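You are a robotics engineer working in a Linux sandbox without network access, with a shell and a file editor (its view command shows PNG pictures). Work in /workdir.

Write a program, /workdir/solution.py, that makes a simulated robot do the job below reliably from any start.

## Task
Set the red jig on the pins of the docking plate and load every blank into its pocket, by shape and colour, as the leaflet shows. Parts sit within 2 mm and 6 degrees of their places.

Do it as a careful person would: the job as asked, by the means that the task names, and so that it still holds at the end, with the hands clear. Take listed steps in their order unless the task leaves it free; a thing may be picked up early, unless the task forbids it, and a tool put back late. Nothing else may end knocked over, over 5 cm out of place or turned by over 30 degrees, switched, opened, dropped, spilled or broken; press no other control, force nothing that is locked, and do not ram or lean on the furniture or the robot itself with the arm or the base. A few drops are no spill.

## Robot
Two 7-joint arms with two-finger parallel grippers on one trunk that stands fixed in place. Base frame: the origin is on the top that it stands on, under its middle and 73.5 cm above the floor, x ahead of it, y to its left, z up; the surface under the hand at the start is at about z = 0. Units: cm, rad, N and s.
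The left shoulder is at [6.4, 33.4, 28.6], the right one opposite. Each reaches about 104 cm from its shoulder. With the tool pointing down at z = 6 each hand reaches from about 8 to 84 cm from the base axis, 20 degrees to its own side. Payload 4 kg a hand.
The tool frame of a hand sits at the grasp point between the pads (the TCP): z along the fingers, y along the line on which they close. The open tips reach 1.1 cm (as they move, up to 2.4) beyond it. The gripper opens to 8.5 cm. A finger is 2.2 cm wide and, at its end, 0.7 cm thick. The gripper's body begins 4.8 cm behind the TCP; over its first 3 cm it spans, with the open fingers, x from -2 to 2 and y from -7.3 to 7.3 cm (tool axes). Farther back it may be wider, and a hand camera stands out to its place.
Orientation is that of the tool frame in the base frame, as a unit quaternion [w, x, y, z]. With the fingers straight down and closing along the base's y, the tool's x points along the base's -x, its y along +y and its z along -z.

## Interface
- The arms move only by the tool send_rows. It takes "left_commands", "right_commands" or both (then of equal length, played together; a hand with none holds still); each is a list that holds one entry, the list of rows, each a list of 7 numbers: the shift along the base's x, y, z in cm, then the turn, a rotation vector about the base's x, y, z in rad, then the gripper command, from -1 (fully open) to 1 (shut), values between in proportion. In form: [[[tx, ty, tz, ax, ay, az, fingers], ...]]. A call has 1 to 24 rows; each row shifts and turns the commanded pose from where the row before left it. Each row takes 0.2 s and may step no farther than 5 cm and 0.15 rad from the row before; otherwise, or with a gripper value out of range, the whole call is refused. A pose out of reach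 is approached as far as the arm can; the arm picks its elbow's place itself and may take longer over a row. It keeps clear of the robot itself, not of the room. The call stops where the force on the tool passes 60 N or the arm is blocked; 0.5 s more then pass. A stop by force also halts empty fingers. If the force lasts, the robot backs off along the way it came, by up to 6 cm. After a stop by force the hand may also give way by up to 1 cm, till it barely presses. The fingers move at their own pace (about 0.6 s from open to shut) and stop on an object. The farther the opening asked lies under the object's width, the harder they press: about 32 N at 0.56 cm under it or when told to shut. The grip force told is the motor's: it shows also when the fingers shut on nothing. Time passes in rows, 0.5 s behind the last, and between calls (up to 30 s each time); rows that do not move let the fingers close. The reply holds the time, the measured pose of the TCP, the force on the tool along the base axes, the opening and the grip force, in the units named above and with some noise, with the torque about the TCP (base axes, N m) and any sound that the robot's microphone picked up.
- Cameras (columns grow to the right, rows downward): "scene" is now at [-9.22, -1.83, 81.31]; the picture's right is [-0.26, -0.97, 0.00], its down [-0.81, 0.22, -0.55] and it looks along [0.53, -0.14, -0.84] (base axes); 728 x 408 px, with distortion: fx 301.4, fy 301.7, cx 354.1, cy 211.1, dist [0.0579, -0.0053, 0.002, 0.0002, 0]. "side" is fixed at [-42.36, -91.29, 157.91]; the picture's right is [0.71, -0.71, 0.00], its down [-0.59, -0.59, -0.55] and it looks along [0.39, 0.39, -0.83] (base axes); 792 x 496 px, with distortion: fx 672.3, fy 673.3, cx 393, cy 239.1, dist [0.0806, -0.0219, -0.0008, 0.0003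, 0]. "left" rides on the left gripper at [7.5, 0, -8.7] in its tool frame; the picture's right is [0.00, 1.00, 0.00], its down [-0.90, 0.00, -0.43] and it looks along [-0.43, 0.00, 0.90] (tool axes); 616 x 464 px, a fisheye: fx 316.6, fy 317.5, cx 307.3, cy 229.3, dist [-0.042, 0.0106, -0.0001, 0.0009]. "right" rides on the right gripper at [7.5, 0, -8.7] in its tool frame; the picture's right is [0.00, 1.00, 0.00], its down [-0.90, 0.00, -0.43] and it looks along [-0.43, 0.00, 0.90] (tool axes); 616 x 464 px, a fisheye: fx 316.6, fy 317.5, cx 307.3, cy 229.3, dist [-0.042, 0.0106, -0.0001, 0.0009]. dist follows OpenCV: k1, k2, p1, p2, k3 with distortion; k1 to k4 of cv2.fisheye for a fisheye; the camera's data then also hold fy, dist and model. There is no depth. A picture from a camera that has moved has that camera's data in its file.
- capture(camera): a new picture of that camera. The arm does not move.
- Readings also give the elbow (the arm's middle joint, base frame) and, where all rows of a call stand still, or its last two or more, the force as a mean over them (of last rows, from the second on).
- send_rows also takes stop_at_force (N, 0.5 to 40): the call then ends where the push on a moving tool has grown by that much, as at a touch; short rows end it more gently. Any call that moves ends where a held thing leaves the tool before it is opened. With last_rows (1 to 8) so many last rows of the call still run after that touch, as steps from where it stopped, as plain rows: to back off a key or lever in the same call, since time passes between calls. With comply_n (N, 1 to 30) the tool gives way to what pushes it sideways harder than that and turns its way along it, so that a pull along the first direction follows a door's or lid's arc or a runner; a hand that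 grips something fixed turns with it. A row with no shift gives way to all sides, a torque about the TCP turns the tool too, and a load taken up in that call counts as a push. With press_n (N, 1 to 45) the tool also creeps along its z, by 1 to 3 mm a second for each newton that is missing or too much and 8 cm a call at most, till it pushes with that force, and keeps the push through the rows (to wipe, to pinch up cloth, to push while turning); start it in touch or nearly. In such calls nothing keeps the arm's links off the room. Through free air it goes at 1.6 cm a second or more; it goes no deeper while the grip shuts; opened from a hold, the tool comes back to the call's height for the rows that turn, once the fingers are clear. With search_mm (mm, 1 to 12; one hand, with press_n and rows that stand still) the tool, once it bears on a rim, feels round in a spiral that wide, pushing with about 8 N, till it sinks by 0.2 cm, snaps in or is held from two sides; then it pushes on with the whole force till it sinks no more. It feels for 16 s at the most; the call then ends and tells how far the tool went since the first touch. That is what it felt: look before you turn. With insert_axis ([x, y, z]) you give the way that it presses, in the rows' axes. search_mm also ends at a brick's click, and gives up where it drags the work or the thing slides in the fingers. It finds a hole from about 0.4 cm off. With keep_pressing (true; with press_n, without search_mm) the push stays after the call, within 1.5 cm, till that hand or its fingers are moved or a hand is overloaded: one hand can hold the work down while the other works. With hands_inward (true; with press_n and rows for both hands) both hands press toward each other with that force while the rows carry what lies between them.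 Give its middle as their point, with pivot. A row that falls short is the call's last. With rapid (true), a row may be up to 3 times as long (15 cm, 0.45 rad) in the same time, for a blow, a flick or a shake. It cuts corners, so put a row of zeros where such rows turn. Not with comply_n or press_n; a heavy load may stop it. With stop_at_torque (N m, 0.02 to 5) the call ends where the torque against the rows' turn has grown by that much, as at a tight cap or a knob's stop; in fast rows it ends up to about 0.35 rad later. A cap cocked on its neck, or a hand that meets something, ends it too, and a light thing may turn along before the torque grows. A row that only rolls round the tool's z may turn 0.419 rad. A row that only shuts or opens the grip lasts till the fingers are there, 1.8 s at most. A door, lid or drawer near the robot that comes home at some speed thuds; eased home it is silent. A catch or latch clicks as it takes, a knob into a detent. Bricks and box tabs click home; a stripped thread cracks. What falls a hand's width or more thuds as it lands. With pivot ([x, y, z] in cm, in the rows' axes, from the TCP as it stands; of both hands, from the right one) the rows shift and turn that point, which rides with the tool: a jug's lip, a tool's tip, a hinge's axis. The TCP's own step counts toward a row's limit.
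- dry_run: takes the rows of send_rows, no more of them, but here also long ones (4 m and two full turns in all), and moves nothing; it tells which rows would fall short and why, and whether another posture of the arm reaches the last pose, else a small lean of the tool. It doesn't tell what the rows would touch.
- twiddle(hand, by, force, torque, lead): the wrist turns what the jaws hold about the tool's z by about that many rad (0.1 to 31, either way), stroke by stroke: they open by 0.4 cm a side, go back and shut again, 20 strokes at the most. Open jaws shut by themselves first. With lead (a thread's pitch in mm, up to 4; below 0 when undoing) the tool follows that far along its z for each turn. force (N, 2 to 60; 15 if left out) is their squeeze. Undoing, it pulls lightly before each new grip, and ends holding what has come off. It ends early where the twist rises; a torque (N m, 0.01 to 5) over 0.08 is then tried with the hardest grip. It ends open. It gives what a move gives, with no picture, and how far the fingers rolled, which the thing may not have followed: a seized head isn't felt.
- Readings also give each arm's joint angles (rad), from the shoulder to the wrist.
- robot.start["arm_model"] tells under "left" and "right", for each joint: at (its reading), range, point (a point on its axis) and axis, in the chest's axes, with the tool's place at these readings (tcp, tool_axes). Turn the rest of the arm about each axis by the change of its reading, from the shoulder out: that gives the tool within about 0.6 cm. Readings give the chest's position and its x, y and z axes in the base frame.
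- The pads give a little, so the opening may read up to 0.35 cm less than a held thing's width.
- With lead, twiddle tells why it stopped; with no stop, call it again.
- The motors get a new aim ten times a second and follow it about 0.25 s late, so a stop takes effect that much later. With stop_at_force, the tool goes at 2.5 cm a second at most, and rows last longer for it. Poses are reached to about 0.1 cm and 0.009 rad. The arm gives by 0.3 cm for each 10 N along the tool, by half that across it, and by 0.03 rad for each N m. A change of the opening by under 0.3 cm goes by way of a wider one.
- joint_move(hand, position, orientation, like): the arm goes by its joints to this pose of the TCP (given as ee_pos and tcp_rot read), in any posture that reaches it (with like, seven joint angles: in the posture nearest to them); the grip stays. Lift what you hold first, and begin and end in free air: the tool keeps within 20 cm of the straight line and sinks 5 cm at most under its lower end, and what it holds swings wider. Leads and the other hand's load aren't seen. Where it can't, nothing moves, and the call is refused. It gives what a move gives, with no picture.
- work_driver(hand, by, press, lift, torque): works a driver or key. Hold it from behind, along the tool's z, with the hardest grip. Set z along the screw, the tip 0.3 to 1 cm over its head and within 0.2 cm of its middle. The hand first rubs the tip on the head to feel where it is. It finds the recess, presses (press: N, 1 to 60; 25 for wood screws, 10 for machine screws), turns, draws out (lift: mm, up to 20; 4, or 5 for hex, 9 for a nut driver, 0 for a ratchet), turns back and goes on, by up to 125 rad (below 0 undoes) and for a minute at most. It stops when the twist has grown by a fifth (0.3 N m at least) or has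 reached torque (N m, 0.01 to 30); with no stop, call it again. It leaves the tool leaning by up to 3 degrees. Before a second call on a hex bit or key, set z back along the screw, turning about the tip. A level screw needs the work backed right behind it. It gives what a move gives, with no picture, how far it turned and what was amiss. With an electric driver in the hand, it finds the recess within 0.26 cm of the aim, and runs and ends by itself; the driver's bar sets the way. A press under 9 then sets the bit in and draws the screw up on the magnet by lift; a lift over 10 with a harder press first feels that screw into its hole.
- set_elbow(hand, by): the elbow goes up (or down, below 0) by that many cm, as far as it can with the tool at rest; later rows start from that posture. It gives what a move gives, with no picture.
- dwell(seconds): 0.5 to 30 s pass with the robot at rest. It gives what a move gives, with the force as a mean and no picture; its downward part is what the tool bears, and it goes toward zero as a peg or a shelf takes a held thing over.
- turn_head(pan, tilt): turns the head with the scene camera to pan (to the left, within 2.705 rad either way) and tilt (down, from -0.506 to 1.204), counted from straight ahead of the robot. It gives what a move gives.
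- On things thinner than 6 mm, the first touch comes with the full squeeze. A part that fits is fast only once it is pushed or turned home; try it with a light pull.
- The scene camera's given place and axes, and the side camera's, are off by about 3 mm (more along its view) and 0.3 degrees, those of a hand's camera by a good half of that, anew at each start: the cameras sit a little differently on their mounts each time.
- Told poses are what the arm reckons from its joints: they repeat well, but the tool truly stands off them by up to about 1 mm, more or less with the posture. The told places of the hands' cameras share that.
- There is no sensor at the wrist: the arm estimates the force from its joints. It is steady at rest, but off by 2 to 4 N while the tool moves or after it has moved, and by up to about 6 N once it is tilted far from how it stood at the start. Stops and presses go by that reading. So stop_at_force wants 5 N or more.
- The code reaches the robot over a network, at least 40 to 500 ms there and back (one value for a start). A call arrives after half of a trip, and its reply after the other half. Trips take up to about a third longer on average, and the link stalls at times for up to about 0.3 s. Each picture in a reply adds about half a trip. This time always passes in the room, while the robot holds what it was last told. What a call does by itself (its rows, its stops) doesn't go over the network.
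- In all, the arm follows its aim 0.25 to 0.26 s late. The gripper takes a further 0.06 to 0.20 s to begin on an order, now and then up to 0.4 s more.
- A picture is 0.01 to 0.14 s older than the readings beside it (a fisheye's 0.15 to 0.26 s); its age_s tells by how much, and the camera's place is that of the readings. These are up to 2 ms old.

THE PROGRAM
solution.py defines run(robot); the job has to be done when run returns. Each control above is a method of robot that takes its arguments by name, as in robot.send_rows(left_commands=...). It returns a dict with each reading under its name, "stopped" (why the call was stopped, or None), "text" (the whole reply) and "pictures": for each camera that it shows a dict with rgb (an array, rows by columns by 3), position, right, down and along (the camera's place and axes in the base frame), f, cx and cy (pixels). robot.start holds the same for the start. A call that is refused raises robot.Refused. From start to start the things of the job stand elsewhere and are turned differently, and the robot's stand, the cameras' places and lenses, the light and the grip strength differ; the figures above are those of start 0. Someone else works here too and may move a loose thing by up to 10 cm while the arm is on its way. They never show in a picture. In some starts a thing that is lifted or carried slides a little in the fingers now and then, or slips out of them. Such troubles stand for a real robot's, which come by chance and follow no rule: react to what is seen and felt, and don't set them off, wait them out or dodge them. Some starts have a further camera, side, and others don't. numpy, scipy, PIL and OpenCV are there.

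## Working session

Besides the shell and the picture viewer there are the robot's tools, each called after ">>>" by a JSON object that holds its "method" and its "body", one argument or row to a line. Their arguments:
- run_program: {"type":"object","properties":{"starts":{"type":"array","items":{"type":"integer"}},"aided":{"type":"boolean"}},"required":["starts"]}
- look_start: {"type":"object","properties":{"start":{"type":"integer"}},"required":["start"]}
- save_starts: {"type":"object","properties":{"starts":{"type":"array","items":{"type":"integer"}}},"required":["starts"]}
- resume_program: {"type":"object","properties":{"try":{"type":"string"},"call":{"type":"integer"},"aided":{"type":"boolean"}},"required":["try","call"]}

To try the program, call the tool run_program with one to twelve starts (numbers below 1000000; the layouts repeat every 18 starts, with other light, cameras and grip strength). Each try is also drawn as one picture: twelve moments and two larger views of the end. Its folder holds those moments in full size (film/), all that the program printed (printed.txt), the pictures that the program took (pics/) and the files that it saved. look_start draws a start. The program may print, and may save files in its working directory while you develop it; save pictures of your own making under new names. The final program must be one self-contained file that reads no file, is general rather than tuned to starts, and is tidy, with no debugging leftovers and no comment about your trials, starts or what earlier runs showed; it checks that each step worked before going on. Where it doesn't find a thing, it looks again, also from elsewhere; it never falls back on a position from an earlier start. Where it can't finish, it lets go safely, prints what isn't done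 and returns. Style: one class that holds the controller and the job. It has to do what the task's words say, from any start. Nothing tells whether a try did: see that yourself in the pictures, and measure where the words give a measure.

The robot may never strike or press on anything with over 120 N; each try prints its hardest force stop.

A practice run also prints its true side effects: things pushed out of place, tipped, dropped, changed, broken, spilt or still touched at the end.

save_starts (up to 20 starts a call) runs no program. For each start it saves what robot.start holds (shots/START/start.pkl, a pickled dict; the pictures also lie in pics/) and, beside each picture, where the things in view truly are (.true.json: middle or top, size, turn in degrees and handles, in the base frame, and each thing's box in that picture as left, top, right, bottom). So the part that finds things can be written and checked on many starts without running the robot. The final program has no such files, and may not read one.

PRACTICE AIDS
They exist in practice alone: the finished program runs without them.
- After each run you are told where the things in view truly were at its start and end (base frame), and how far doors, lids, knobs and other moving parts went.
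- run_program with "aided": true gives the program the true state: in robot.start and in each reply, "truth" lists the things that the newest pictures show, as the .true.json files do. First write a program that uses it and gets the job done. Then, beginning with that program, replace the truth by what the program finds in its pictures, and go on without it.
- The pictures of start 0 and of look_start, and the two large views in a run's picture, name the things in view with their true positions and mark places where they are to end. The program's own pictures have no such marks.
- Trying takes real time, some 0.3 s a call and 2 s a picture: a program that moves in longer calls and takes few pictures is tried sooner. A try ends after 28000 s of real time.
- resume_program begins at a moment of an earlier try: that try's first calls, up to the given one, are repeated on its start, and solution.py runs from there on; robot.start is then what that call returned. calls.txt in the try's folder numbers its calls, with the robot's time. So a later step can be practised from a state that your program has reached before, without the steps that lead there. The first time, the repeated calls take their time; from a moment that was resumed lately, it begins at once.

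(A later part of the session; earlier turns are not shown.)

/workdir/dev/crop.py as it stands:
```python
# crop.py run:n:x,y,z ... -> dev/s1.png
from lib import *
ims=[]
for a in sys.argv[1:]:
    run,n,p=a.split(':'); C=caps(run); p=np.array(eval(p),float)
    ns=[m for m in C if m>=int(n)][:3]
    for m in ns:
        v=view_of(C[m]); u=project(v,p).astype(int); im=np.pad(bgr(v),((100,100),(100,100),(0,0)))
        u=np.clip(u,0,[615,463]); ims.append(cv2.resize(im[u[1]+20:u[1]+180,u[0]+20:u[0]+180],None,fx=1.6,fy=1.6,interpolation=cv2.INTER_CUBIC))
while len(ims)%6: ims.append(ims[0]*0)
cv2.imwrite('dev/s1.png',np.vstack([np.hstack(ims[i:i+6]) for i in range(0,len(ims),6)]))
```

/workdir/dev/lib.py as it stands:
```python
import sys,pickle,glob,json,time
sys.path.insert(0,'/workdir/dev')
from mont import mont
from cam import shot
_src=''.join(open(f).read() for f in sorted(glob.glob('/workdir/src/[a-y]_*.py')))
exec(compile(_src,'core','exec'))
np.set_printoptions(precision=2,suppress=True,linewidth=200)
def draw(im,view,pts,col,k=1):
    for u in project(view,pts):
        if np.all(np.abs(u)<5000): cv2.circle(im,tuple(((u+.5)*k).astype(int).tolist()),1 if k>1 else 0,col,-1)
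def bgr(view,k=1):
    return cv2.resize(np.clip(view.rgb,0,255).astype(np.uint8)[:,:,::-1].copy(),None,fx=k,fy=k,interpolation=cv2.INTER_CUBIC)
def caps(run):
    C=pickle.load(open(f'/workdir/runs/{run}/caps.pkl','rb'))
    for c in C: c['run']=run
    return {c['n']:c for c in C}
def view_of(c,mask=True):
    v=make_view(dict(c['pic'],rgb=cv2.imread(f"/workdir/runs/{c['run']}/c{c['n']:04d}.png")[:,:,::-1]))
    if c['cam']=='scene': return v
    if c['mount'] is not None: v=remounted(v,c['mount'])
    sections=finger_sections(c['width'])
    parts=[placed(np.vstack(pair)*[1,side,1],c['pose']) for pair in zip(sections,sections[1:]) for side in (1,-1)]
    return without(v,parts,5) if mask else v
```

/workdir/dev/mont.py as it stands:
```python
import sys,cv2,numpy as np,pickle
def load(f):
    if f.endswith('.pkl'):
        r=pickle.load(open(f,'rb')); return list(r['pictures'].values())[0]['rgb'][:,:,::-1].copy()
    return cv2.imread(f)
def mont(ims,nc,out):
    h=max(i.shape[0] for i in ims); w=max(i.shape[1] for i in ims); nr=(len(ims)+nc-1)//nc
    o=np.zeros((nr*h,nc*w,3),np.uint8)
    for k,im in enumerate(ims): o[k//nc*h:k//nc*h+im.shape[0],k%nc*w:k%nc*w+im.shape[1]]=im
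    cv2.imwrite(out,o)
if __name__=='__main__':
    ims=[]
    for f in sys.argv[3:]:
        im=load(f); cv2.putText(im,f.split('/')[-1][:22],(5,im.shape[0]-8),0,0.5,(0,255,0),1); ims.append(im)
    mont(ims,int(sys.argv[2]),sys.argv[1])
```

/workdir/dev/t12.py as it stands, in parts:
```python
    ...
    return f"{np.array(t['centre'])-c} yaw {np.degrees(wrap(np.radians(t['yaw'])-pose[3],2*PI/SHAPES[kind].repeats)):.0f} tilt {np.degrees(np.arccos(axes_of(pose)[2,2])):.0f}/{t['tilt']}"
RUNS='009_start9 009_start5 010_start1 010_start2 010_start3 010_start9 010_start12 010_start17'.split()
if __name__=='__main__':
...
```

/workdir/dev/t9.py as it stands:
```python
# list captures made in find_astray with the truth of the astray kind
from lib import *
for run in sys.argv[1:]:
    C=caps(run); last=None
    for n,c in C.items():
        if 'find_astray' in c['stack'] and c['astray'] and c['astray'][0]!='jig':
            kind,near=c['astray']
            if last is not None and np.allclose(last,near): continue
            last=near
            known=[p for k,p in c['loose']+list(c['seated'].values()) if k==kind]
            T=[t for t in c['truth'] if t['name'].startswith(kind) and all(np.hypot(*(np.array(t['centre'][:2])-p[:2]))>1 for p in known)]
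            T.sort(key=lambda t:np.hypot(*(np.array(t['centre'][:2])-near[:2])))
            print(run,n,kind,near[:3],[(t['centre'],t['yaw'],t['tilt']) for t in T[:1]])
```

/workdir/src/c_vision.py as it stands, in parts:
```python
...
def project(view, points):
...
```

```bash
cd /workdir && f=runs/012_start8/log.txt; n=$(grep -n -m1 "DROP white" $f | cut -d: -f1); sed -n "$((n-2)),$((n+40))p" $f | grep -v "travel/follow" | cut -c1-330; grep -n "ASTRAY" $f | cut -c1-260
```

```text
  [70] t131/166 take/grip/move/send  r 11 [ 27.993 -13.754   0.64   -2.41   -0.001   0.003] w 3.84 F [-1.4, -1.5, -0.7] q [ 0.7  0.5  0.   2.4 -0.1  0.2  0.1]  
  [71] t132/168 take/grip/set_fingers/send  r 2 [ 27.983 -13.754   0.65   -2.41   -0.001   0.003] w 2.6 F [-1.4, -1.5, -0.2] q [ 0.7  0.5  0.   2.4 -0.1  0.2  0.1]  
DROP white 10 23
  [73] t137/172 grip/follow/move/send  r 1 [42.222  2.374  3.68   2.458 -0.002 -0.001] w 4.6 F [0.3, 0.6, 0.2] q [ 1.1  0.8  0.5  1.6 -0.5  0.8 -1.1]  
Trying again: the white piece slipped out of the fingers.
  [74] t138/174 find_astray/rise/move/send  r 6 [42.222  2.344  8.92   2.458 -0.002 -0.001] w 0.0 F [-0.4, 1.2, -0.3] q [ 1.1  0.7  0.5  1.6 -0.4  1.  -1.1]  
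  [75] t140/177 bring/find_astray/set_fingers/send  r 2 [42.212  2.344  8.9    2.458 -0.002 -0.001] w 8.53 F [-0.6, 1.2, -0.4] q [ 1.1  0.7  0.5  1.6 -0.4  1.  -1.1]  
  [78] capture right bring/find_astray/look_round/look_at/capture
  [79] t144/181 look_round/look_at/travel/raise_elbow set_elbow r 0 [41.75  -2.699 11.98   2.064  0.001 -0.006] w 8.53 F [-0.6, 1.0, -0.7] q [ 0.9  0.6  0.3  1.7 -0.2  0.9 -1.6]  
  [82] capture right bring/find_astray/look_round/look_at/capture
  [85] capture right bring/find_astray/look_round/look_at/capture
SEAT 2 white False 0.95 109 [ 0.05  0.05 -0.51  0.   -0.01  0.01] TRUE-est [ -3.   -14.67  -0.6 ] yaw -99.0 tilt 90
SEAT 3 white False 0.79 116 [ 0.01  0.02 -0.47 -0.01  0.03  0.05] TRUE-est [-3.   -8.87 -0.6 ] yaw -99.0 tilt 90
MAP beech(41,-9)0.85 beech(34,-8)0.84 gold(27,-8)0.81 white(34,-25)0.81 blue(51,4)0.78 yellow(21,-21)0.77 gold(28,-20)0.76 black(15,-14)0.75 black(34,-17)0.73 white(45,-27)0.86 yellow(37,-34)0.85 blue(44,-21)0.81 white(51,-16)0.86 beech(63,-31)0.55
MAP white(51,-16)0.86 white(45,-27)0.86 beech(41,-9)0.85 beech(34,-8)0.84 gold(27,-8)0.81 blue(51,4)0.78 black(34,-17)0.73 white(34,-25)0.81 yellow(21,-21)0.77 gold(28,-20)0.76 black(15,-14)0.75 yellow(37,-34)0.85 blue(44,-21)0.81 beech(63,-31)0.55
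MAP white(51,-16)0.86 yellow(37,-34)0.85 beech(41,-9)0.85 beech(34,-8)0.84 gold(27,-8)0.81 white(34,-25)0.81 blue(51,4)0.78 yellow(21,-21)0.77 gold(28,-20)0.76 black(34,-17)0.73 white(45,-27)0.86 black(15,-14)0.75 blue(44,-21)0.81 beech(63,-31)0.55
ASTRAY [] [35.8  11.07  1.8   4.71  0.    0.  ]
  [86] t158/201 bring/take/choose/raise_elbow set_elbow r 0 [41.752 -2.554 11.97  -0.624  0.005 -0.003] w 8.53 F [-0.1, -0.1, 0.4] q [ 0.4  0.6 -0.4  1.7  0.3  0.9  1.6]  
PLAN ('white', 'right', 0.9, 2.6, array([ 34.26, -25.03,   0.7 ,  -0.78,   0.  ,   0.  ]), array([44.  , 19.77,  1.9 , -1.57,  0.  ,  0.  ]), 'TRUE-est [ 0.24 -0.07 -0.  ] yaw -0.1 tilt 0')
  [88] t161/205 take/follow/move/send  r 11 [ 34.232 -25.016   5.09   -0.781   0.002   0.001] w 3.8 F [-0.1, 0.3, -0.7] q [ 0.   0.4 -0.3  2.3  0.3  0.4  1.7]  
  [89] capture right _run_code/bring/take/observe/capture
MAP white(51,-16)0.86 beech(41,-9)0.85 beech(34,-8)0.84 gold(29,-20)0.83 blue(44,-21)0.81 white(34,-25)0.81 yellow(21,-21)0.75 black(34,-17)0.73 yellow(37,-34)0.85 gold(27,-8)0.81 blue(51,4)0.78 white(45,-27)0.86 black(15,-14)0.75 beech(63,-31)0.55
PLAN ('white', 'right', -1.7, 2.6, array([ 34.31, -25.06,   0.7 ,  -0.78,   0.  ,   0.  ]), array([44.  , 19.77,  1.9 , -1.57,  0.  ,  0.  ]), 'TRUE-est [ 0.19 -0.04  0.  ] yaw -0.1 tilt 0')
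  [91] t164/210 take/grip/move/send  r 11 [ 34.273 -25.027   0.68   -0.79   -0.004  -0.006] w 3.8 F [-0.5, 0.9, 0.2] q [ 0.1  0.6 -0.2  2.3  0.4  0.3  1.6]  
  [92] t165/212 take/grip/set_fingers/send  r 2 [ 34.263 -25.027   0.68   -0.79   -0.004  -0.006] w 2.6 F [-0.7, 0.7, 0.7] q [ 0.1  0.6 -0.2  2.3  0.4  0.3  1.6]  
  [93] t170/218 grip/follow/move/send  r 20 [44.05  19.757  4.11  -1.565  0.     0.003] w 2.6 F [0.5, 0.1, 0.1] q [ 0.9  1.  -0.   0.9  0.   1.2  0.6]  
  [94] capture right _run_code/bring/put/aim/capture
AIM 0 white jig [-0.062 -0.056 -0.055 -0.   ] 223 0.91 blank [ 0.052 -0.2    0.001 -0.006] 62 0.98 TRUE-est [ 0.05 -0.1  -0.03] yaw -0.3 tilt 0
  [95] t173/224 put/lower/move/send  r 11 [44.17  19.873  1.88  -1.571  0.    -0.003] w 2.6 F [-0.9, -1.5, 6.7] q [ 0.9  1.1 -0.   0.9  0.   1.1  0.6]  
LOWER 0.06 [0.03 0.06]
  [96] t175/225 put/release/set_fingers/send  r 2 [44.17  19.873  1.88  -1.572  0.    -0.003] w 3.32 F [0.5, 0.9, 0.5] q [ 0.9  1.1 -0.   0.9  0.   1.1  0.6]  
  [97] t177/227 put/release/move/send  r 7 [44.19  19.793  5.85  -1.572  0.    -0.003] w 3.32 F [0.1, 0.0, -0.5] q [ 0.9  1.  -0.   0.9  0.   1.2  0.6]  
  [98] capture right _run_module_as_main/_run_code/bring/check_placed/capture
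SEAT 0 white True 1.00 60 [-0.05  0.03  0.   -0.01  0.    0.  ] TRUE-est [ 0.2  -0.07 -0.  ] yaw -0.0 tilt 0
PLAN ('white', 'right', 0.9, 2.6, array([ 45.4 , -26.73,   0.7 ,   3.01,   0.  ,   0.  ]), array([44.  , 13.97,  1.9 ,  1.57,  0.  ,  0.  ]), 'TRUE-est [0.1  0.03 0.  ] yaw -0.3 tilt 0')
  [100] t181/233 take/follow/move/send  r 17 [ 45.389 -26.781   5.04    3.01   -0.      0.004] w 3.8 F [-0.4, 1.9, 0.6] q [ 0.4  0.6  0.3  2.  -0.3  0.6  0. ]  
  [101] capture right _run_code/bring/take/observe/capture
MAP white(45,-27)0.88 beech(41,-9)0.85 white(51,-16)0.84 blue(44,-20)0.59 beech(34,-8)0.84 gold(29,-20)0.83 yellow(21,-21)0.75 black(34,-17)0.73 yellow(37,-34)0.85 gold(27,-8)0.81 blue(51,4)0.78 black(15,-14)0.75 beech(63,-31)0.55
PLAN ('white', 'right', -1.8, 2.6, array([ 45.43, -26.6 ,   0.7 ,   3.  ,   0.  ,   0.  ]), array([44.  , 13.97,  1.9 ,  1.57,  0.  ,  0.  ]), 'TRUE-est [ 0.07 -0.1   0.  ] yaw -0.0 tilt 0')
  [103] t185/240 take/grip/move/send  r 11 [ 45.435 -26.508   0.68    2.999   0.004  -0.006] w 3.8 F [0.2, 1.4, 0.8] q [ 0.4  0.7  0.3  2.  -0.4  0.5  0. ]  
33:ASTRAY [] [36.82 20.26  3.16  4.72 -0.    0.11]
88:ASTRAY [] [35.8  11.07  1.8   4.71  0.    0.  ]
244:ASTRAY [] [35.8  11.07  1.8   4.71  0.    0.  ]
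449:ASTRAY [('black', array([ 32.5 , -17.66,   1.4 ,   0.  ,   0.  ,   0.  ]), np.float64(0.86), 'TRUE-est [ 0.2  -0.14  0.  ] yaw -6.0 tilt 0')] [35.8  11.07  1.8   4.71  0.    0.  ]
487:ASTRAY [('gold', array([29.99, -9.82,  1.4 ,  0.  ,  0.  ,  0.  ]), np.float64(0.75), 'TRUE-est [ 0.21 -0.08  0.  ] yaw 7.0 tilt 0')] [35.8  11.07  1.8   4.71  0.    0.  ]
542:ASTRAY [('beech', array([32.87, -3.91,  1.96,  0.6 ,  0.24, -0.17]), np.float64(0.82), 'TRUE-est [ 0.22 -0.1   0.01] yaw -2.3 tilt 18')] [35.8  11.07  1.8   4.71  0.    0.  ]
604:ASTRAY [('beech', array([34.21, -6.08,  1.4 ,  4.56,  0.  ,  0.  ]), np.float64(0.83), 'TRUE-est [ 0.19 -0.12  0.  ] yaw -0.1 tilt 0')] [35.8  11.07  1.8   4.71  0.    0.  ]
763:ASTRAY [] [35.8  11.07  1.8   4.71  0.    0.  ]
990:ASTRAY [] [35.8  11.07  1.8   4.71  0.    0.  ]
```

```bash
cd /workdir && f=runs/012_start7/log.txt; n=$(grep -n "DROP yellow" $f | tail -1| cut -d: -f1); sed -n "$((n-2)),$((n+30))p" $f | grep -v "travel/follow" | cut -c1-330; grep -n "ASTRAY" $f | cut -c1-260; grep -n "PLAN ('yellow" $f | cut -c1-220
```

```text
  [198] t344/446 take/grip/move/send  r 11 [ 35.744 -11.583   0.73    1.806  -0.001   0.002] w 4.1 F [-1.8, 0.6, 1.1] q [ 0.9  0.6  0.4  2.1 -0.5  0.5 -1.5]  
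  [199] t345/447 take/grip/set_fingers/send  r 2 [ 35.744 -11.573   0.75    1.806  -0.001   0.002] w 2.81 F [-1.8, 0.6, 1.3] q [ 0.9  0.6  0.4  2.1 -0.5  0.5 -1.5]  
DROP yellow 16 21
  [201] t351/454 grip/follow/move/send  r 1 [39.551  8.718  4.1   -2.624 -0.001 -0.004] w 4.8 F [-0.7, -0.7, 1.4] q [ 0.9  0.8 -0.   1.5  0.   0.9 -0.4]  
Trying again: the yellow piece slipped out of the fingers.
  [202] t353/455 find_astray/rise/move/send  r 6 [39.575  8.729  9.    -2.624 -0.001 -0.002] w 0.0 F [-2.2, -1.2, 0.5] q [ 0.9  0.7 -0.   1.5  0.   1.  -0.4]  
  [203] t355/457 bring/find_astray/set_fingers/send  r 2 [39.555  8.719  9.05  -2.624 -0.001 -0.002] w 8.5 F [-1.8, -0.9, 0.5] q [ 0.9  0.7 -0.   1.5  0.   1.  -0.4]  
  [206] capture right bring/find_astray/look_round/look_at/capture
  [209] capture right bring/find_astray/look_round/look_at/capture
  [212] capture right bring/find_astray/look_round/look_at/capture
SEAT 5 yellow False 0.75 78 [-0.04  0.02 -0.35  0.    0.11 -0.06] TRUE-est [ 1.88 -3.37  0.6 ] yaw -23.0 tilt 180
SEAT 6 yellow False 0.70 73 [-0.04  0.06 -0.34 -0.    0.07  0.  ] TRUE-est [1.88 2.43 0.6 ] yaw -23.0 tilt 180
MAP gold(33,-10)0.87 gold(19,-8)0.71 beech(35,-17)0.89 beech(28,-25)0.84 blue(52,-10)0.76 black(21,-29)0.71 black(32,-31)0.69 beech(32,-38)0.79 yellow(41,5)0.88
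MAP gold(33,-10)0.87 blue(52,-10)0.76 gold(19,-8)0.71 beech(35,-17)0.89 beech(28,-25)0.84 black(21,-29)0.71 black(32,-31)0.69 beech(32,-38)0.79 yellow(41,5)0.88
MAP beech(35,-17)0.89 gold(33,-10)0.87 blue(52,-10)0.76 gold(19,-8)0.71 black(28,-22)0.59 black(32,-29)0.55 beech(28,-25)0.84 black(21,-29)0.71 black(32,-31)0.69 beech(32,-38)0.79 yellow(41,5)0.88
ASTRAY [('yellow', array([41.35,  5.27,  3.2 ,  0.12,  0.  ,  0.  ]), np.float64(0.88), 'TRUE-est [0.05 0.13 0.  ] yaw -0.0 tilt 180')] [35.92  5.87  1.8   4.71  0.    0.  ]
  [213] t372/479 bring/take/choose/raise_elbow set_elbow r 0 [41.273  5.8   11.98  -0.493 -0.007  0.004] w 8.5 F [-0.8, -0.6, 0.5] q [ 0.7  0.7 -0.2  1.5  0.1  1.   1.7]  
PLAN ('yellow', 'right', 3.1, 2.8, array([41.83,  5.33,  2.86, -3.02,  0.  ,  0.35]), array([39.94,  9.01,  2.26, -2.62,  0.  ,  0.35]), 'TRUE-est [0.05 0.13 0.  ] yaw -0.0 tilt 180')
  [215] t378/483 take/follow/move/send  r 23 [40.359  5.1    6.971 -3.022  0.003  0.346] w 4.02 F [0.3, -1.8, 2.7] q [ 1.5  0.7  0.7  1.9 -0.4  0.5 -0.5]  
  [216] capture right _run_code/bring/take/observe/capture
  [217] t381/487 bring/take/choose/raise_elbow set_elbow r 0 [40.369  5.121  7.021 -3.02   0.003  0.346] w 4.02 F [0.5, -1.7, 1.4] q [ 1.1  0.6  0.1  1.9  0.5  0.5 -1.3]  
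PLAN ('yellow', 'right', 0.2, 2.8, array([41.98,  5.33,  2.86, -3.02,  0.  ,  0.35]), array([39.94,  9.01,  2.26, -2.62,  0.  ,  0.35]), 'TRUE-est [-0.1   0.13  0.  ] yaw 0.2 tilt 180')
  [219] t384/489 take/grip/move/send  r 11 [42.002  5.361  2.905 -3.022  0.003  0.352] w 4.02 F [-1.1, -1.1, 2.0] q [ 1.1  0.7  0.1  1.9  0.5  0.4 -1.3]  
  [220] t385/491 take/grip/set_fingers/send  r 2 [41.992  5.355  2.916 -3.022  0.001  0.352] w 2.81 F [-1.4, -1.0, 1.9] q [ 1.1  0.7  0.1  1.9  0.5  0.4 -1.3]  
  [221] t387/493 grip/follow/move/send  r 7 [39.952  8.993  4.454 -2.623 -0.005  0.351] w 2.81 F [-0.3, 0.2, 1.7] q [ 0.9  0.7 -0.   1.9  0.6  0.3 -1. ]  
  [222] capture right _run_code/bring/put/aim/capture
AIM 5 yellow jig [ 0.054  0.02   0.007 -0.001] 142 0.97 blank [ 0.188 -0.045 -0.024  0.001] 61 0.85 TRUE-est [-0.02 -0.05  0.06] yaw 0.3 tilt 180
  [223] t390/498 put/lower/move/send  r 10 [40.105  9.248  2.303 -2.616  0.004  0.349] w 2.81 F [-2.3, 0.2, 1.9] q [ 1.   0.7 -0.   1.9  0.6  0.3 -1. ] stopped in row 10 (right hand): the force on the tool changed by as much as was asked; the commanded pose now lies on the row's line, as far along as the tool got 
LOWER -0.04 [0.05 0.03]
  [224] t391/499 put/release/set_fingers/send  r 2 [40.075  9.218  2.293 -2.616  0.004  0.349] w 3.47 F [-2.7, 0.2, 2.1] q [ 1.   0.7 -0.   1.9  0.6  0.3 -1. ]  
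34:ASTRAY [] [36.83 22.2   2.62  4.48 -0.   -0.13]
47:ASTRAY [] [36.32 12.66  2.94  4.62 -0.    0.1 ]
60:ASTRAY [] [36.07 10.15  2.74  4.66 -0.    0.08]
198:ASTRAY [] [35.92  5.87  1.8   4.71  0.    0.  ]
221:ASTRAY [('yellow', array([ 35.71, -11.57,   1.4 ,   0.76,   0.  ,   0.  ]), np.float64(0.92), 'TRUE-est [0.09 0.17 0.  ] yaw -0.4 tilt 180')] [35.92  5.87  1.8   4.71  0.    0.  ]
245:ASTRAY [('yellow', array([41.35,  5.27,  3.2 ,  0.12,  0.  ,  0.  ]), np.float64(0.88), 'TRUE-est [0.05 0.13 0.  ] yaw -0.0 tilt 180')] [35.92  5.87  1.8   4.71  0.    0.  ]
359:ASTRAY [] [35.92  5.87  1.8   4.71  0.    0.  ]
542:ASTRAY [('black', array([29.33, -9.7 ,  1.4 ,  0.  ,  0.  ,  0.  ]), np.float64(0.86), 'TRUE-est [0.07 0.1  0.  ] yaw -7.0 tilt 0')] [35.92  5.87  1.8   4.71  0.    0.  ]
175:PLAN ('yellow', 'right', 0.3, 2.8, array([ 39.03, -40.78,   0.68,   1.55,   0.  ,   0.  ]), array([39.52,  8.77,  1.88, -2.62,  0.  ,  0.  ]), 'TRUE-est [-0.03  0.18  0.  ] yaw 0.1 tilt 0')
179:PLAN ('yellow', 'right', -2.2, 2.8, array([ 39.03, -40.81,   0.68,   1.56,   0.  ,   0.  ]), array([39.52,  8.77,  1.88, -2.62,  0.  ,  0.  ]), 'TRUE-est [-0.03  0.21  0.  ] yaw -0.2 tilt 0')
200:PLAN ('yellow', 'right', 1.9, 2.8, array([11.91, -8.24,  0.68, -0.16,  0.  ,  0.  ]), array([39.52,  8.77,  1.88, -2.62,  0.  ,  0.  ]), 'TRUE-est [0.09 0.04 0.  ] yaw -0.0 tilt 0')
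204:PLAN ('yellow', 'right', -0.6, 2.8, array([11.86, -8.3 ,  0.68, -0.14,  0.  ,  0.  ]), array([39.52,  8.77,  1.88, -2.62,  0.  ,  0.  ]), 'TRUE-est [0.14 0.1  0.  ] yaw -0.9 tilt 0')
222:PLAN ('yellow', 'right', 0.5, 2.8, array([ 35.71, -11.57,   0.68,   1.8 ,   0.  ,   0.  ]), array([39.52,  8.77,  1.88, -2.62,  0.  ,  0.  ]), 'TRUE-est [0.09 0.17 0.  ] yaw -0.4 tilt 180')
226:PLAN ('yellow', 'right', -2.0, 2.8, array([ 35.71, -11.57,   0.68,   1.8 ,   0.  ,   0.  ]), array([39.52,  8.77,  1.88, -2.62,  0.  ,  0.  ]), 'TRUE-est [0.09 0.17 0.  ] yaw -0.4 tilt 180')
247:PLAN ('yellow', 'right', 3.1, 2.8, array([41.83,  5.33,  2.86, -3.02,  0.  ,  0.35]), array([39.94,  9.01,  2.26, -2.62,  0.  ,  0.35]), 'TRUE-est [0.05 0.13 0.  ] yaw -0.0 tilt 180')
251:PLAN ('yellow', 'right', 0.2, 2.8, array([41.98,  5.33,  2.86, -3.02,  0.  ,  0.35]), array([39.94,  9.01,  2.26, -2.62,  0.  ,  0.35]), 'TRUE-est [-0.1   0.13  0.  ] yaw 0.2 tilt 180')
629:PLAN ('yellow', 'right', 0.3, 2.8, array([ 35.04, -12.68,   0.68,  -0.23,   0.  ,   0.  ]), array([39.52,  2.97,  1.88, -0.52,  0.  ,  0.  ]), 'TRUE-est [0.06 0.18 0.  ] yaw -0.7 tilt 0')
633:PLAN ('yellow', 'right', -2.4, 2.8, array([ 35.05, -12.67,   0.68,  -0.24,   0.  ,   0.  ]), array([39.52,  2.97,  1.88, -0.52,  0.  ,  0.  ]), 'TRUE-est [0.05 0.17 0.  ] yaw -0.3 tilt 0')
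```

```bash
cd /workdir && f=runs/012_start7/log.txt; sed -n "196,199p;270,300p" $f | grep -v "travel/follow" | cut -c1-330; python dev/t9.py 012_start7 012_start8 012_start4; python dev/crop.py 012_start8:78:39.6,-6.3,1.3 012_start7:$(grep -A8 "DROP yellow" $f | grep -m1 capture | sed 's/.*\[\([0-9]*\)\].*/\1/'):35,-12.6,1
```

```text
MAP beech(35,-16)0.86 yellow(36,-12)0.84 blue(52,-10)0.76 gold(19,-8)0.71 yellow(12,-8)0.68 beech(32,-38)0.79 beech(28,-25)0.85 black(32,-31)0.72 black(21,-29)0.69
MAP beech(35,-16)0.86 beech(28,-25)0.85 gold(33,-10)0.83 blue(52,-10)0.76 black(21,-29)0.73 black(32,-31)0.72 gold(19,-8)0.71 yellow(12,-8)0.68 beech(32,-38)0.79
ASTRAY [] [35.92  5.87  1.8   4.71  0.    0.  ]
  [174] t307/398 bring/take/choose/raise_elbow set_elbow r 0 [39.51 -2.48 11.98 -0.59  0.    0.  ] w 8.5 F [-0.9, -0.4, -0.4] q [ 0.5  0.6 -0.4  1.7  0.3  0.9  1.6]  
MAP beech(35,-17)0.89 beech(28,-25)0.84 beech(32,-38)0.79 gold(33,-10)0.75 black(21,-29)0.74 black(32,-31)0.71 gold(19,-8)0.71 blue(52,-10)0.76
PLAN None
  [235] capture right _run_code/bring/take/survey/capture
MAP beech(35,-17)0.89 beech(28,-25)0.84 beech(32,-38)0.79 gold(33,-10)0.75 black(32,-31)0.71 gold(19,-8)0.71 black(21,-29)0.74 blue(52,-10)0.76
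PLAN None
  [238] capture right _run_code/bring/take/survey/capture
MAP beech(28,-25)0.84 blue(52,-10)0.76 beech(35,-17)0.89 beech(32,-38)0.79 gold(33,-10)0.75 black(32,-31)0.71 gold(19,-8)0.71 black(21,-29)0.74
PLAN None
  [241] capture right _run_code/bring/take/survey/capture
MAP beech(32,-38)0.79 blue(52,-10)0.76 black(32,-31)0.71 beech(28,-25)0.84 beech(35,-17)0.89 gold(33,-10)0.75 gold(19,-8)0.71 black(21,-29)0.74
PLAN None
  [244] capture right _run_code/bring/take/survey/capture
MAP beech(35,-17)0.89 beech(28,-25)0.84 beech(32,-38)0.79 black(32,-31)0.76 gold(33,-10)0.75 black(21,-29)0.74 gold(19,-8)0.71 blue(52,-10)0.76
PLAN None
  [245] t418/538 take/survey/travel/raise_elbow set_elbow r 0 [11.493 -9.755 17.904 -1.782  0.001 -0.35 ] w 3.47 F [-0.8, -1.9, -0.8] q [ 1.2  0.3 -0.2  2.   0.1  1.2 -0.1]  
  [248] capture right _run_code/bring/take/survey/capture
MAP beech(28,-25)0.84 beech(32,-38)0.79 black(21,-29)0.74 black(32,-31)0.73 beech(35,-17)0.89 gold(33,-10)0.75 gold(19,-8)0.71 blue(52,-10)0.76
PLAN None
  [251] capture right _run_code/bring/take/survey/capture
MAP gold(33,-10)0.75 beech(28,-25)0.84 beech(32,-38)0.79 black(21,-29)0.74 black(32,-31)0.73 beech(35,-17)0.89 gold(19,-8)0.71 blue(52,-10)0.76
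PLAN None
  [254] capture right _run_code/bring/take/survey/capture
MAP blue(51,-10)0.75 gold(33,-10)0.75 beech(28,-25)0.84 beech(32,-38)0.79 black(21,-29)0.74 black(32,-31)0.73 beech(35,-17)0.89 gold(19,-8)0.71
PLAN None
012_start7 167 yellow [39.54 -2.45  4.66] [([35.7, -11.5, 0.7], -78.0, 180)]
012_start7 187 yellow [ 39.93 -13.86   6.08] [([35.8, -11.4, 0.7], -77.0, 180)]
012_start7 206 yellow [41.29  5.81  4.75] [([41.4, 5.4, 2.5], 7.0, 180)]
012_start7 297 yellow [36.02  5.92  0.8 ] [([34.7, -14.3, 1.4], -14.0, 90)]
012_start7 444 black [30.09 -8.12  4.63] [([29.4, -9.6, 0.7], -172.0, 0)]
012_start8 78 white [41.72 -2.63  4.3 ] [([41.0, -6.5, 1.3], -9.0, 90)]
012_start8 201 white [35.92 11.04  0.8 ] [([41.0, -6.5, 1.3], -9.0, 90)]
012_start8 364 black [ 34.05 -14.77   3.84] [([32.7, -17.8, 0.7], 114.0, 0)]
012_start8 395 gold [30.29 -6.03  4.18] [([30.2, -9.9, 0.7], -68.0, 0)]
012_start8 438 beech [31.81  0.64  4.72] [([33.1, -3.8, 1.3], 32.0, 18)]
012_start8 488 beech [32.9   1.3   4.83] [([34.4, -6.2, 0.7], -99.0, 0)]
012_start8 606 white [35.92 11.04  0.8 ] [([39.6, -6.3, 1.3], -13.0, 90)]
012_start4 217 gold [32.09  2.21  4.46] [([31.5, -4.8, 0.7], -78.0, 0)]
012_start4 274 beech [26.29 -1.54  4.3 ] [([27.0, -4.4, 0.7], 21.0, 0)]
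012_start4 294 beech [27.25 -1.94  3.84] [([27.2, -4.9, 0.7], 0.0, 0)]
012_start4 315 beech [27.73 10.63  4.55] [([27.8, 9.6, 2.5], -69.0, 0)]
```

View /workdir/dev/s1.png

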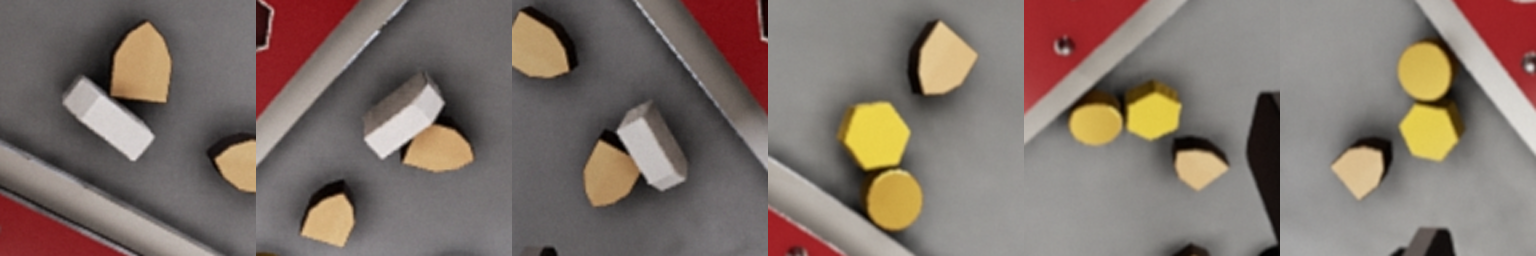

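```bash
cd /workdir && for s in 8 4 6; do f=runs/012_start$s/log.txt; echo == $s; grep -B8 -A6 "grip on the" $f | grep -v "travel/follow\|^MAP\|set_elbow" | cut -c1-250; done
```

```text
== 8
PLAN ('beech', 'right', 0.7, 2.6, array([40.41, -8.81,  0.7 , -1.18,  0.  ,  0.  ]), array([27.6 , 14.39,  1.9 , -1.57,  0.  ,  0.  ]), 'TRUE-est [ 0.19 -0.12 -0.  ] yaw 0.6 tilt 0')
  [463] t757/1004 take/follow/move/send  r 10 [40.402 -8.715  5.13  -1.179 -0.002  0.003] w 3.8 F [-0.6, 1.7, -0.6] q [ 0.8  0.6  0.3  1.9 -0.3  0.7  1.7]  
  [464] capture right _run_code/bring/take/observe/capture
PLAN ('beech', 'right', -2.2, 2.6, array([40.42, -8.92,  0.7 , -1.18,  0.  ,  0.  ]), array([27.6 , 14.39,  1.9 , -1.57,  0.  ,  0.  ]), 'TRUE-est [ 0.19 -0.02  0.  ] yaw 0.5 tilt 0')
  [466] t760/1010 take/grip/move/send  r 11 [40.555 -8.852  2.3   -1.181  0.003  0.002] w 3.8 F [0.2, 1.2, 0.8] q [ 0.8  0.7  0.3  1.9 -0.3  0.6  1.7] stopped in row 10 (right hand): the force on the tool changed by as much as was asked; the commande
  [467] t761/1011 take/grip/set_fingers/send  r 2 [40.397 -8.919  2.28  -1.172  0.003 -0.001] w 3.8 F [-0.2, 1.3, 0.7] q [ 0.8  0.7  0.3  1.9 -0.3  0.6  1.7]  
  [468] t762/1012 take/grip/move/send  r 2 [40.403 -8.916  5.16  -1.181  0.002  0.001] w 3.8 F [0.0, 0.6, 0.9] q [ 0.8  0.6  0.3  1.9 -0.3  0.7  1.6]  
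Trying again: the grip on the beech piece missed.
PLAN ('beech', 'right', -2.2, 2.6, array([40.42, -8.92,  0.7 , -1.18,  0.  ,  0.  ]), array([27.6 , 14.39,  1.9 , -1.57,  0.  ,  0.  ]), 'TRUE-est [ 0.19 -0.02  0.  ] yaw 0.5 tilt 0')
  [470] t764/1013 take/follow/move/send  r 5 [40.397 -8.919  5.13  -1.181  0.003 -0.001] w 3.8 F [0.0, 0.4, 1.1] q [ 0.8  0.6  0.3  1.9 -0.3  0.7  1.6]  
  [471] capture right _run_code/bring/take/observe/capture
PLAN ('beech', 'right', -2.2, 2.6, array([40.38, -9.07,  0.7 , -1.15,  0.  ,  0.  ]), array([27.6 , 14.39,  1.9 , -1.57,  0.  ,  0.  ]), 'TRUE-est [ 0.22 -0.08  0.  ] yaw -0.1 tilt 0')
  [473] t767/1019 take/grip/move/send  r 11 [40.841 -8.985  1.55  -1.148  0.011  0.002] w 3.8 F [0.4, 0.6, 1.3] q [ 0.8  0.7  0.3  1.9 -0.3  0.6  1.7] stopped in row 11 (right hand): the force on the tool changed by as much as was asked; the commande
  [474] t768/1020 take/grip/set_fingers/send  r 2 [40.838 -8.989  1.57  -1.148  0.009  0.001] w 3.8 F [0.5, 0.7, 1.1] q [ 0.8  0.7  0.3  1.9 -0.3  0.6  1.7]  
  [475] t769/1022 take/grip/move/send  r 3 [40.381 -9.099  5.04  -1.146  0.002  0.004] w 3.8 F [0.2, 0.8, 0.7] q [ 0.8  0.6  0.3  1.9 -0.3  0.7  1.7]  
Trying again: the grip on the beech piece missed.
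PLAN ('beech', 'right', -2.2, 2.6, array([40.38, -9.07,  0.7 , -1.15,  0.  ,  0.  ]), array([27.6 , 14.39,  1.9 , -1.57,  0.  ,  0.  ]), 'TRUE-est [ 0.22 -0.08  0.  ] yaw -0.1 tilt 0')
  [477] t771/1024 take/follow/move/send  r 5 [40.358 -9.069  5.09  -1.153 -0.006 -0.002] w 3.8 F [0.3, 1.1, 0.7] q [ 0.8  0.6  0.3  1.9 -0.3  0.7  1.6]  
  [478] capture right _run_code/bring/take/observe/capture
PLAN ('beech', 'right', -2.2, 2.6, array([40.38, -9.08,  0.7 , -1.15,  0.  ,  0.  ]), array([27.6 , 14.39,  1.9 , -1.57,  0.  ,  0.  ]), 'TRUE-est [ 0.22 -0.07  0.  ] yaw -0.1 tilt 0')
  [480] t774/1028 take/grip/move/send  r 11 [40.415 -9.059  0.73  -1.155  0.001 -0.004] w 3.8 F [-0.4, 0.9, 0.5] q [ 0.8  0.7  0.3  2.  -0.3  0.5  1.7]  
== 4
  [118] t245/334 take/follow/move/send  r 11 [ 49.303 -22.379   4.98   -1.862  -0.003  -0.   ] w 3.95 F [-0.4, 1.3, -0.3] q [ 0.   0.7 -0.3  1.8  0.3  0.7  0.7]  
  [119] capture right _run_code/bring/take/observe/capture
PLAN ('blue', 'right', -2.3, 2.8, array([ 49.43, -22.27,   0.68,  -1.86,   0.  ,   0.  ]), array([39.84, 19.65,  1.88, -0.53,  0.  ,  0.  ]), 'TRUE-est [-0.23 -0.03  0.  ] yaw -0.4 tilt 0')
  [121] t249/340 take/grip/move/send  r 11 [ 49.443 -22.239   0.6    -1.862  -0.003  -0.   ] w 3.95 F [0.1, -0.6, 2.2] q [ 0.   0.7 -0.3  1.8  0.4  0.6  0.7]  
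  [122] t251/341 take/grip/set_fingers/send  r 2 [ 49.453 -22.239   0.6    -1.862  -0.003  -0.   ] w 0.0 F [-0.2, 0.0, 2.6] q [ 0.   0.7 -0.3  1.8  0.4  0.6  0.7]  
  [123] t252/343 take/grip/set_fingers/send  r 2 [ 49.453 -22.239   0.6    -1.862  -0.003  -0.   ] w 4.0 F [0.3, 0.0, 2.0] q [ 0.   0.7 -0.3  1.8  0.4  0.6  0.7]  
  [124] t254/345 take/grip/move/send  r 3 [ 49.454 -22.247   5.04   -1.862   0.001   0.002] w 4.0 F [-0.6, -0.4, -2.3] q [ 0.   0.7 -0.3  1.8  0.3  0.7  0.7]  
Trying again: the grip on the blue piece missed.
PLAN ('blue', 'right', -2.3, 2.8, array([ 49.43, -22.27,   0.68,  -1.86,   0.  ,   0.  ]), array([39.84, 19.65,  1.88, -0.53,  0.  ,  0.  ]), 'TRUE-est [-0.23 -0.03  0.  ] yaw -0.4 tilt 0')
  [126] t256/347 take/follow/move/send  r 5 [ 49.457 -22.251   5.03   -1.862   0.003   0.   ] w 4.0 F [-1.2, 0.0, -2.1] q [ 0.   0.7 -0.3  1.8  0.3  0.7  0.7]  
  [127] capture right _run_code/bring/take/observe/capture
PLAN ('blue', 'right', 0.2, 2.8, array([ 57.77, -23.83,   0.68,  -1.95,   0.  ,   0.  ]), array([39.84, 19.65,  1.88, -0.53,  0.  ,  0.  ]), 'TRUE-est [-0.17  0.03  0.  ] yaw 0.6 tilt 0')
  [129] t259/353 take/follow/move/send  r 7 [ 57.744 -23.817   5.09   -1.948   0.001   0.002] w 4.0 F [-1.4, 0.1, -1.5] q [-0.   0.8 -0.3  1.5  0.3  0.9  0.8]  
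== 6
  [110] t205/292 take/follow/move/send  r 17 [ 37.201 -34.375   4.95    2.522  -0.002  -0.001] w 4.0 F [-0.5, 1.8, -0.2] q [-0.1  0.4 -0.1  2.3  0.1  0.4 -0.6]  
  [111] capture right _run_code/bring/take/observe/capture
PLAN ('yellow', 'right', -2.4, 2.8, array([ 37.28, -34.38,   0.68,   2.54,   0.  ,   0.  ]), array([39.71,  8.77,  1.88, -2.62,  0.  ,  0.  ]), 'TRUE-est [-0.08  0.18  0.  ] yaw -0.4 tilt 0')
  [113] t208/298 take/grip/move/send  r 11 [ 37.267 -34.429   0.62    2.539   0.004   0.001] w 4.0 F [-1.5, 1.4, 0.6] q [-0.1  0.6 -0.   2.3  0.1  0.3 -0.7]  
  [114] t210/299 take/grip/set_fingers/send  r 2 [ 37.257 -34.429   0.63    2.539   0.004   0.001] w 0.0 F [-1.5, 1.6, 0.7] q [-0.1  0.6 -0.   2.3  0.1  0.3 -0.7]  
  [115] t211/300 take/grip/set_fingers/send  r 2 [ 37.247 -34.409   0.72    2.539   0.004   0.001] w 4.0 F [-1.4, 1.6, 0.9] q [-0.1  0.6 -0.   2.3  0.1  0.3 -0.7]  
  [116] t213/302 take/grip/move/send  r 3 [ 37.327 -34.409   5.03    2.539   0.004   0.001] w 4.0 F [-1.9, 1.2, -0.6] q [-0.1  0.4 -0.1  2.3  0.1  0.4 -0.6]  
Trying again: the grip on the yellow piece missed.
PLAN ('yellow', 'right', -2.4, 2.8, array([ 37.28, -34.38,   0.68,   2.54,   0.  ,   0.  ]), array([39.71,  8.77,  1.88, -2.62,  0.  ,  0.  ]), 'TRUE-est [-0.08  0.18  0.  ] yaw -0.4 tilt 0')
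  [118] t215/303 take/follow/move/send  r 5 [ 37.357 -34.392   5.04    2.539  -0.004   0.001] w 4.0 F [-2.1, 1.3, -0.8] q [-0.1  0.4 -0.1  2.3  0.1  0.4 -0.6]  
  [119] capture right _run_code/bring/take/observe/capture
PLAN ('yellow', 'right', 1.2, 2.8, array([ 31.03, -41.4 ,   0.68,   2.46,   0.  ,   0.  ]), array([39.71,  8.77,  1.88, -2.62,  0.  ,  0.  ]), 'TRUE-est [-0.13  0.2   0.  ] yaw -0.1 tilt 0')
  [121] t218/308 take/follow/move/send  r 7 [ 31.023 -41.422   4.98    2.461  -0.001  -0.004] w 4.0 F [-0.9, 1.0, -0.5] q [-0.4  0.4 -0.1  2.4  0.1  0.4 -0.4]  
```

```bash
cd /workdir && cat > dev/t16.py <<'E'
from lib import *
ims=[]
for run,kind in (('012_start7','yellow'),('010_start2','blue'),('010_start3','blue')):
    C=caps(run); row=[]
    for n,c in C.items():
        if c['cam']=='scene' or not ('aim' in c['stack'] or 'observe' in c['stack']): continue
        T=[t for t in c['truth'] if t['name'].startswith(kind) and np.hypot(*(np.array(t['centre'][:2])-c['pose'][:2]))<2 and t['tilt'] in (0,180)]
        if not T: continue
        v=view_of(c); u=project(v,np.array(T[0]['centre'])+[0,0,.2]).astype(int); im=np.pad(bgr(v),((100,100),(100,100),(0,0)))
        im=cv2.resize(im[u[1]+45:u[1]+155,u[0]+45:u[0]+155],None,fx=3.4,fy=3.4,interpolation=cv2.INTER_CUBIC)
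        cv2.putText(im,f"{n} tilt {T[0]['tilt']}",(5,20),0,.7,(255,0,255),2); row.append((T[0]['tilt'],im))
    row=[i for t,i in row if t==0][-2:]+[i for t,i in row if t==180][-2:]
    ims.append(np.hstack(row+[row[0]*0]*(4-len(row))))
cv2.imwrite('dev/s1.png',np.vstack(ims))
E
python dev/t16.py
```

```text
(no output)
```

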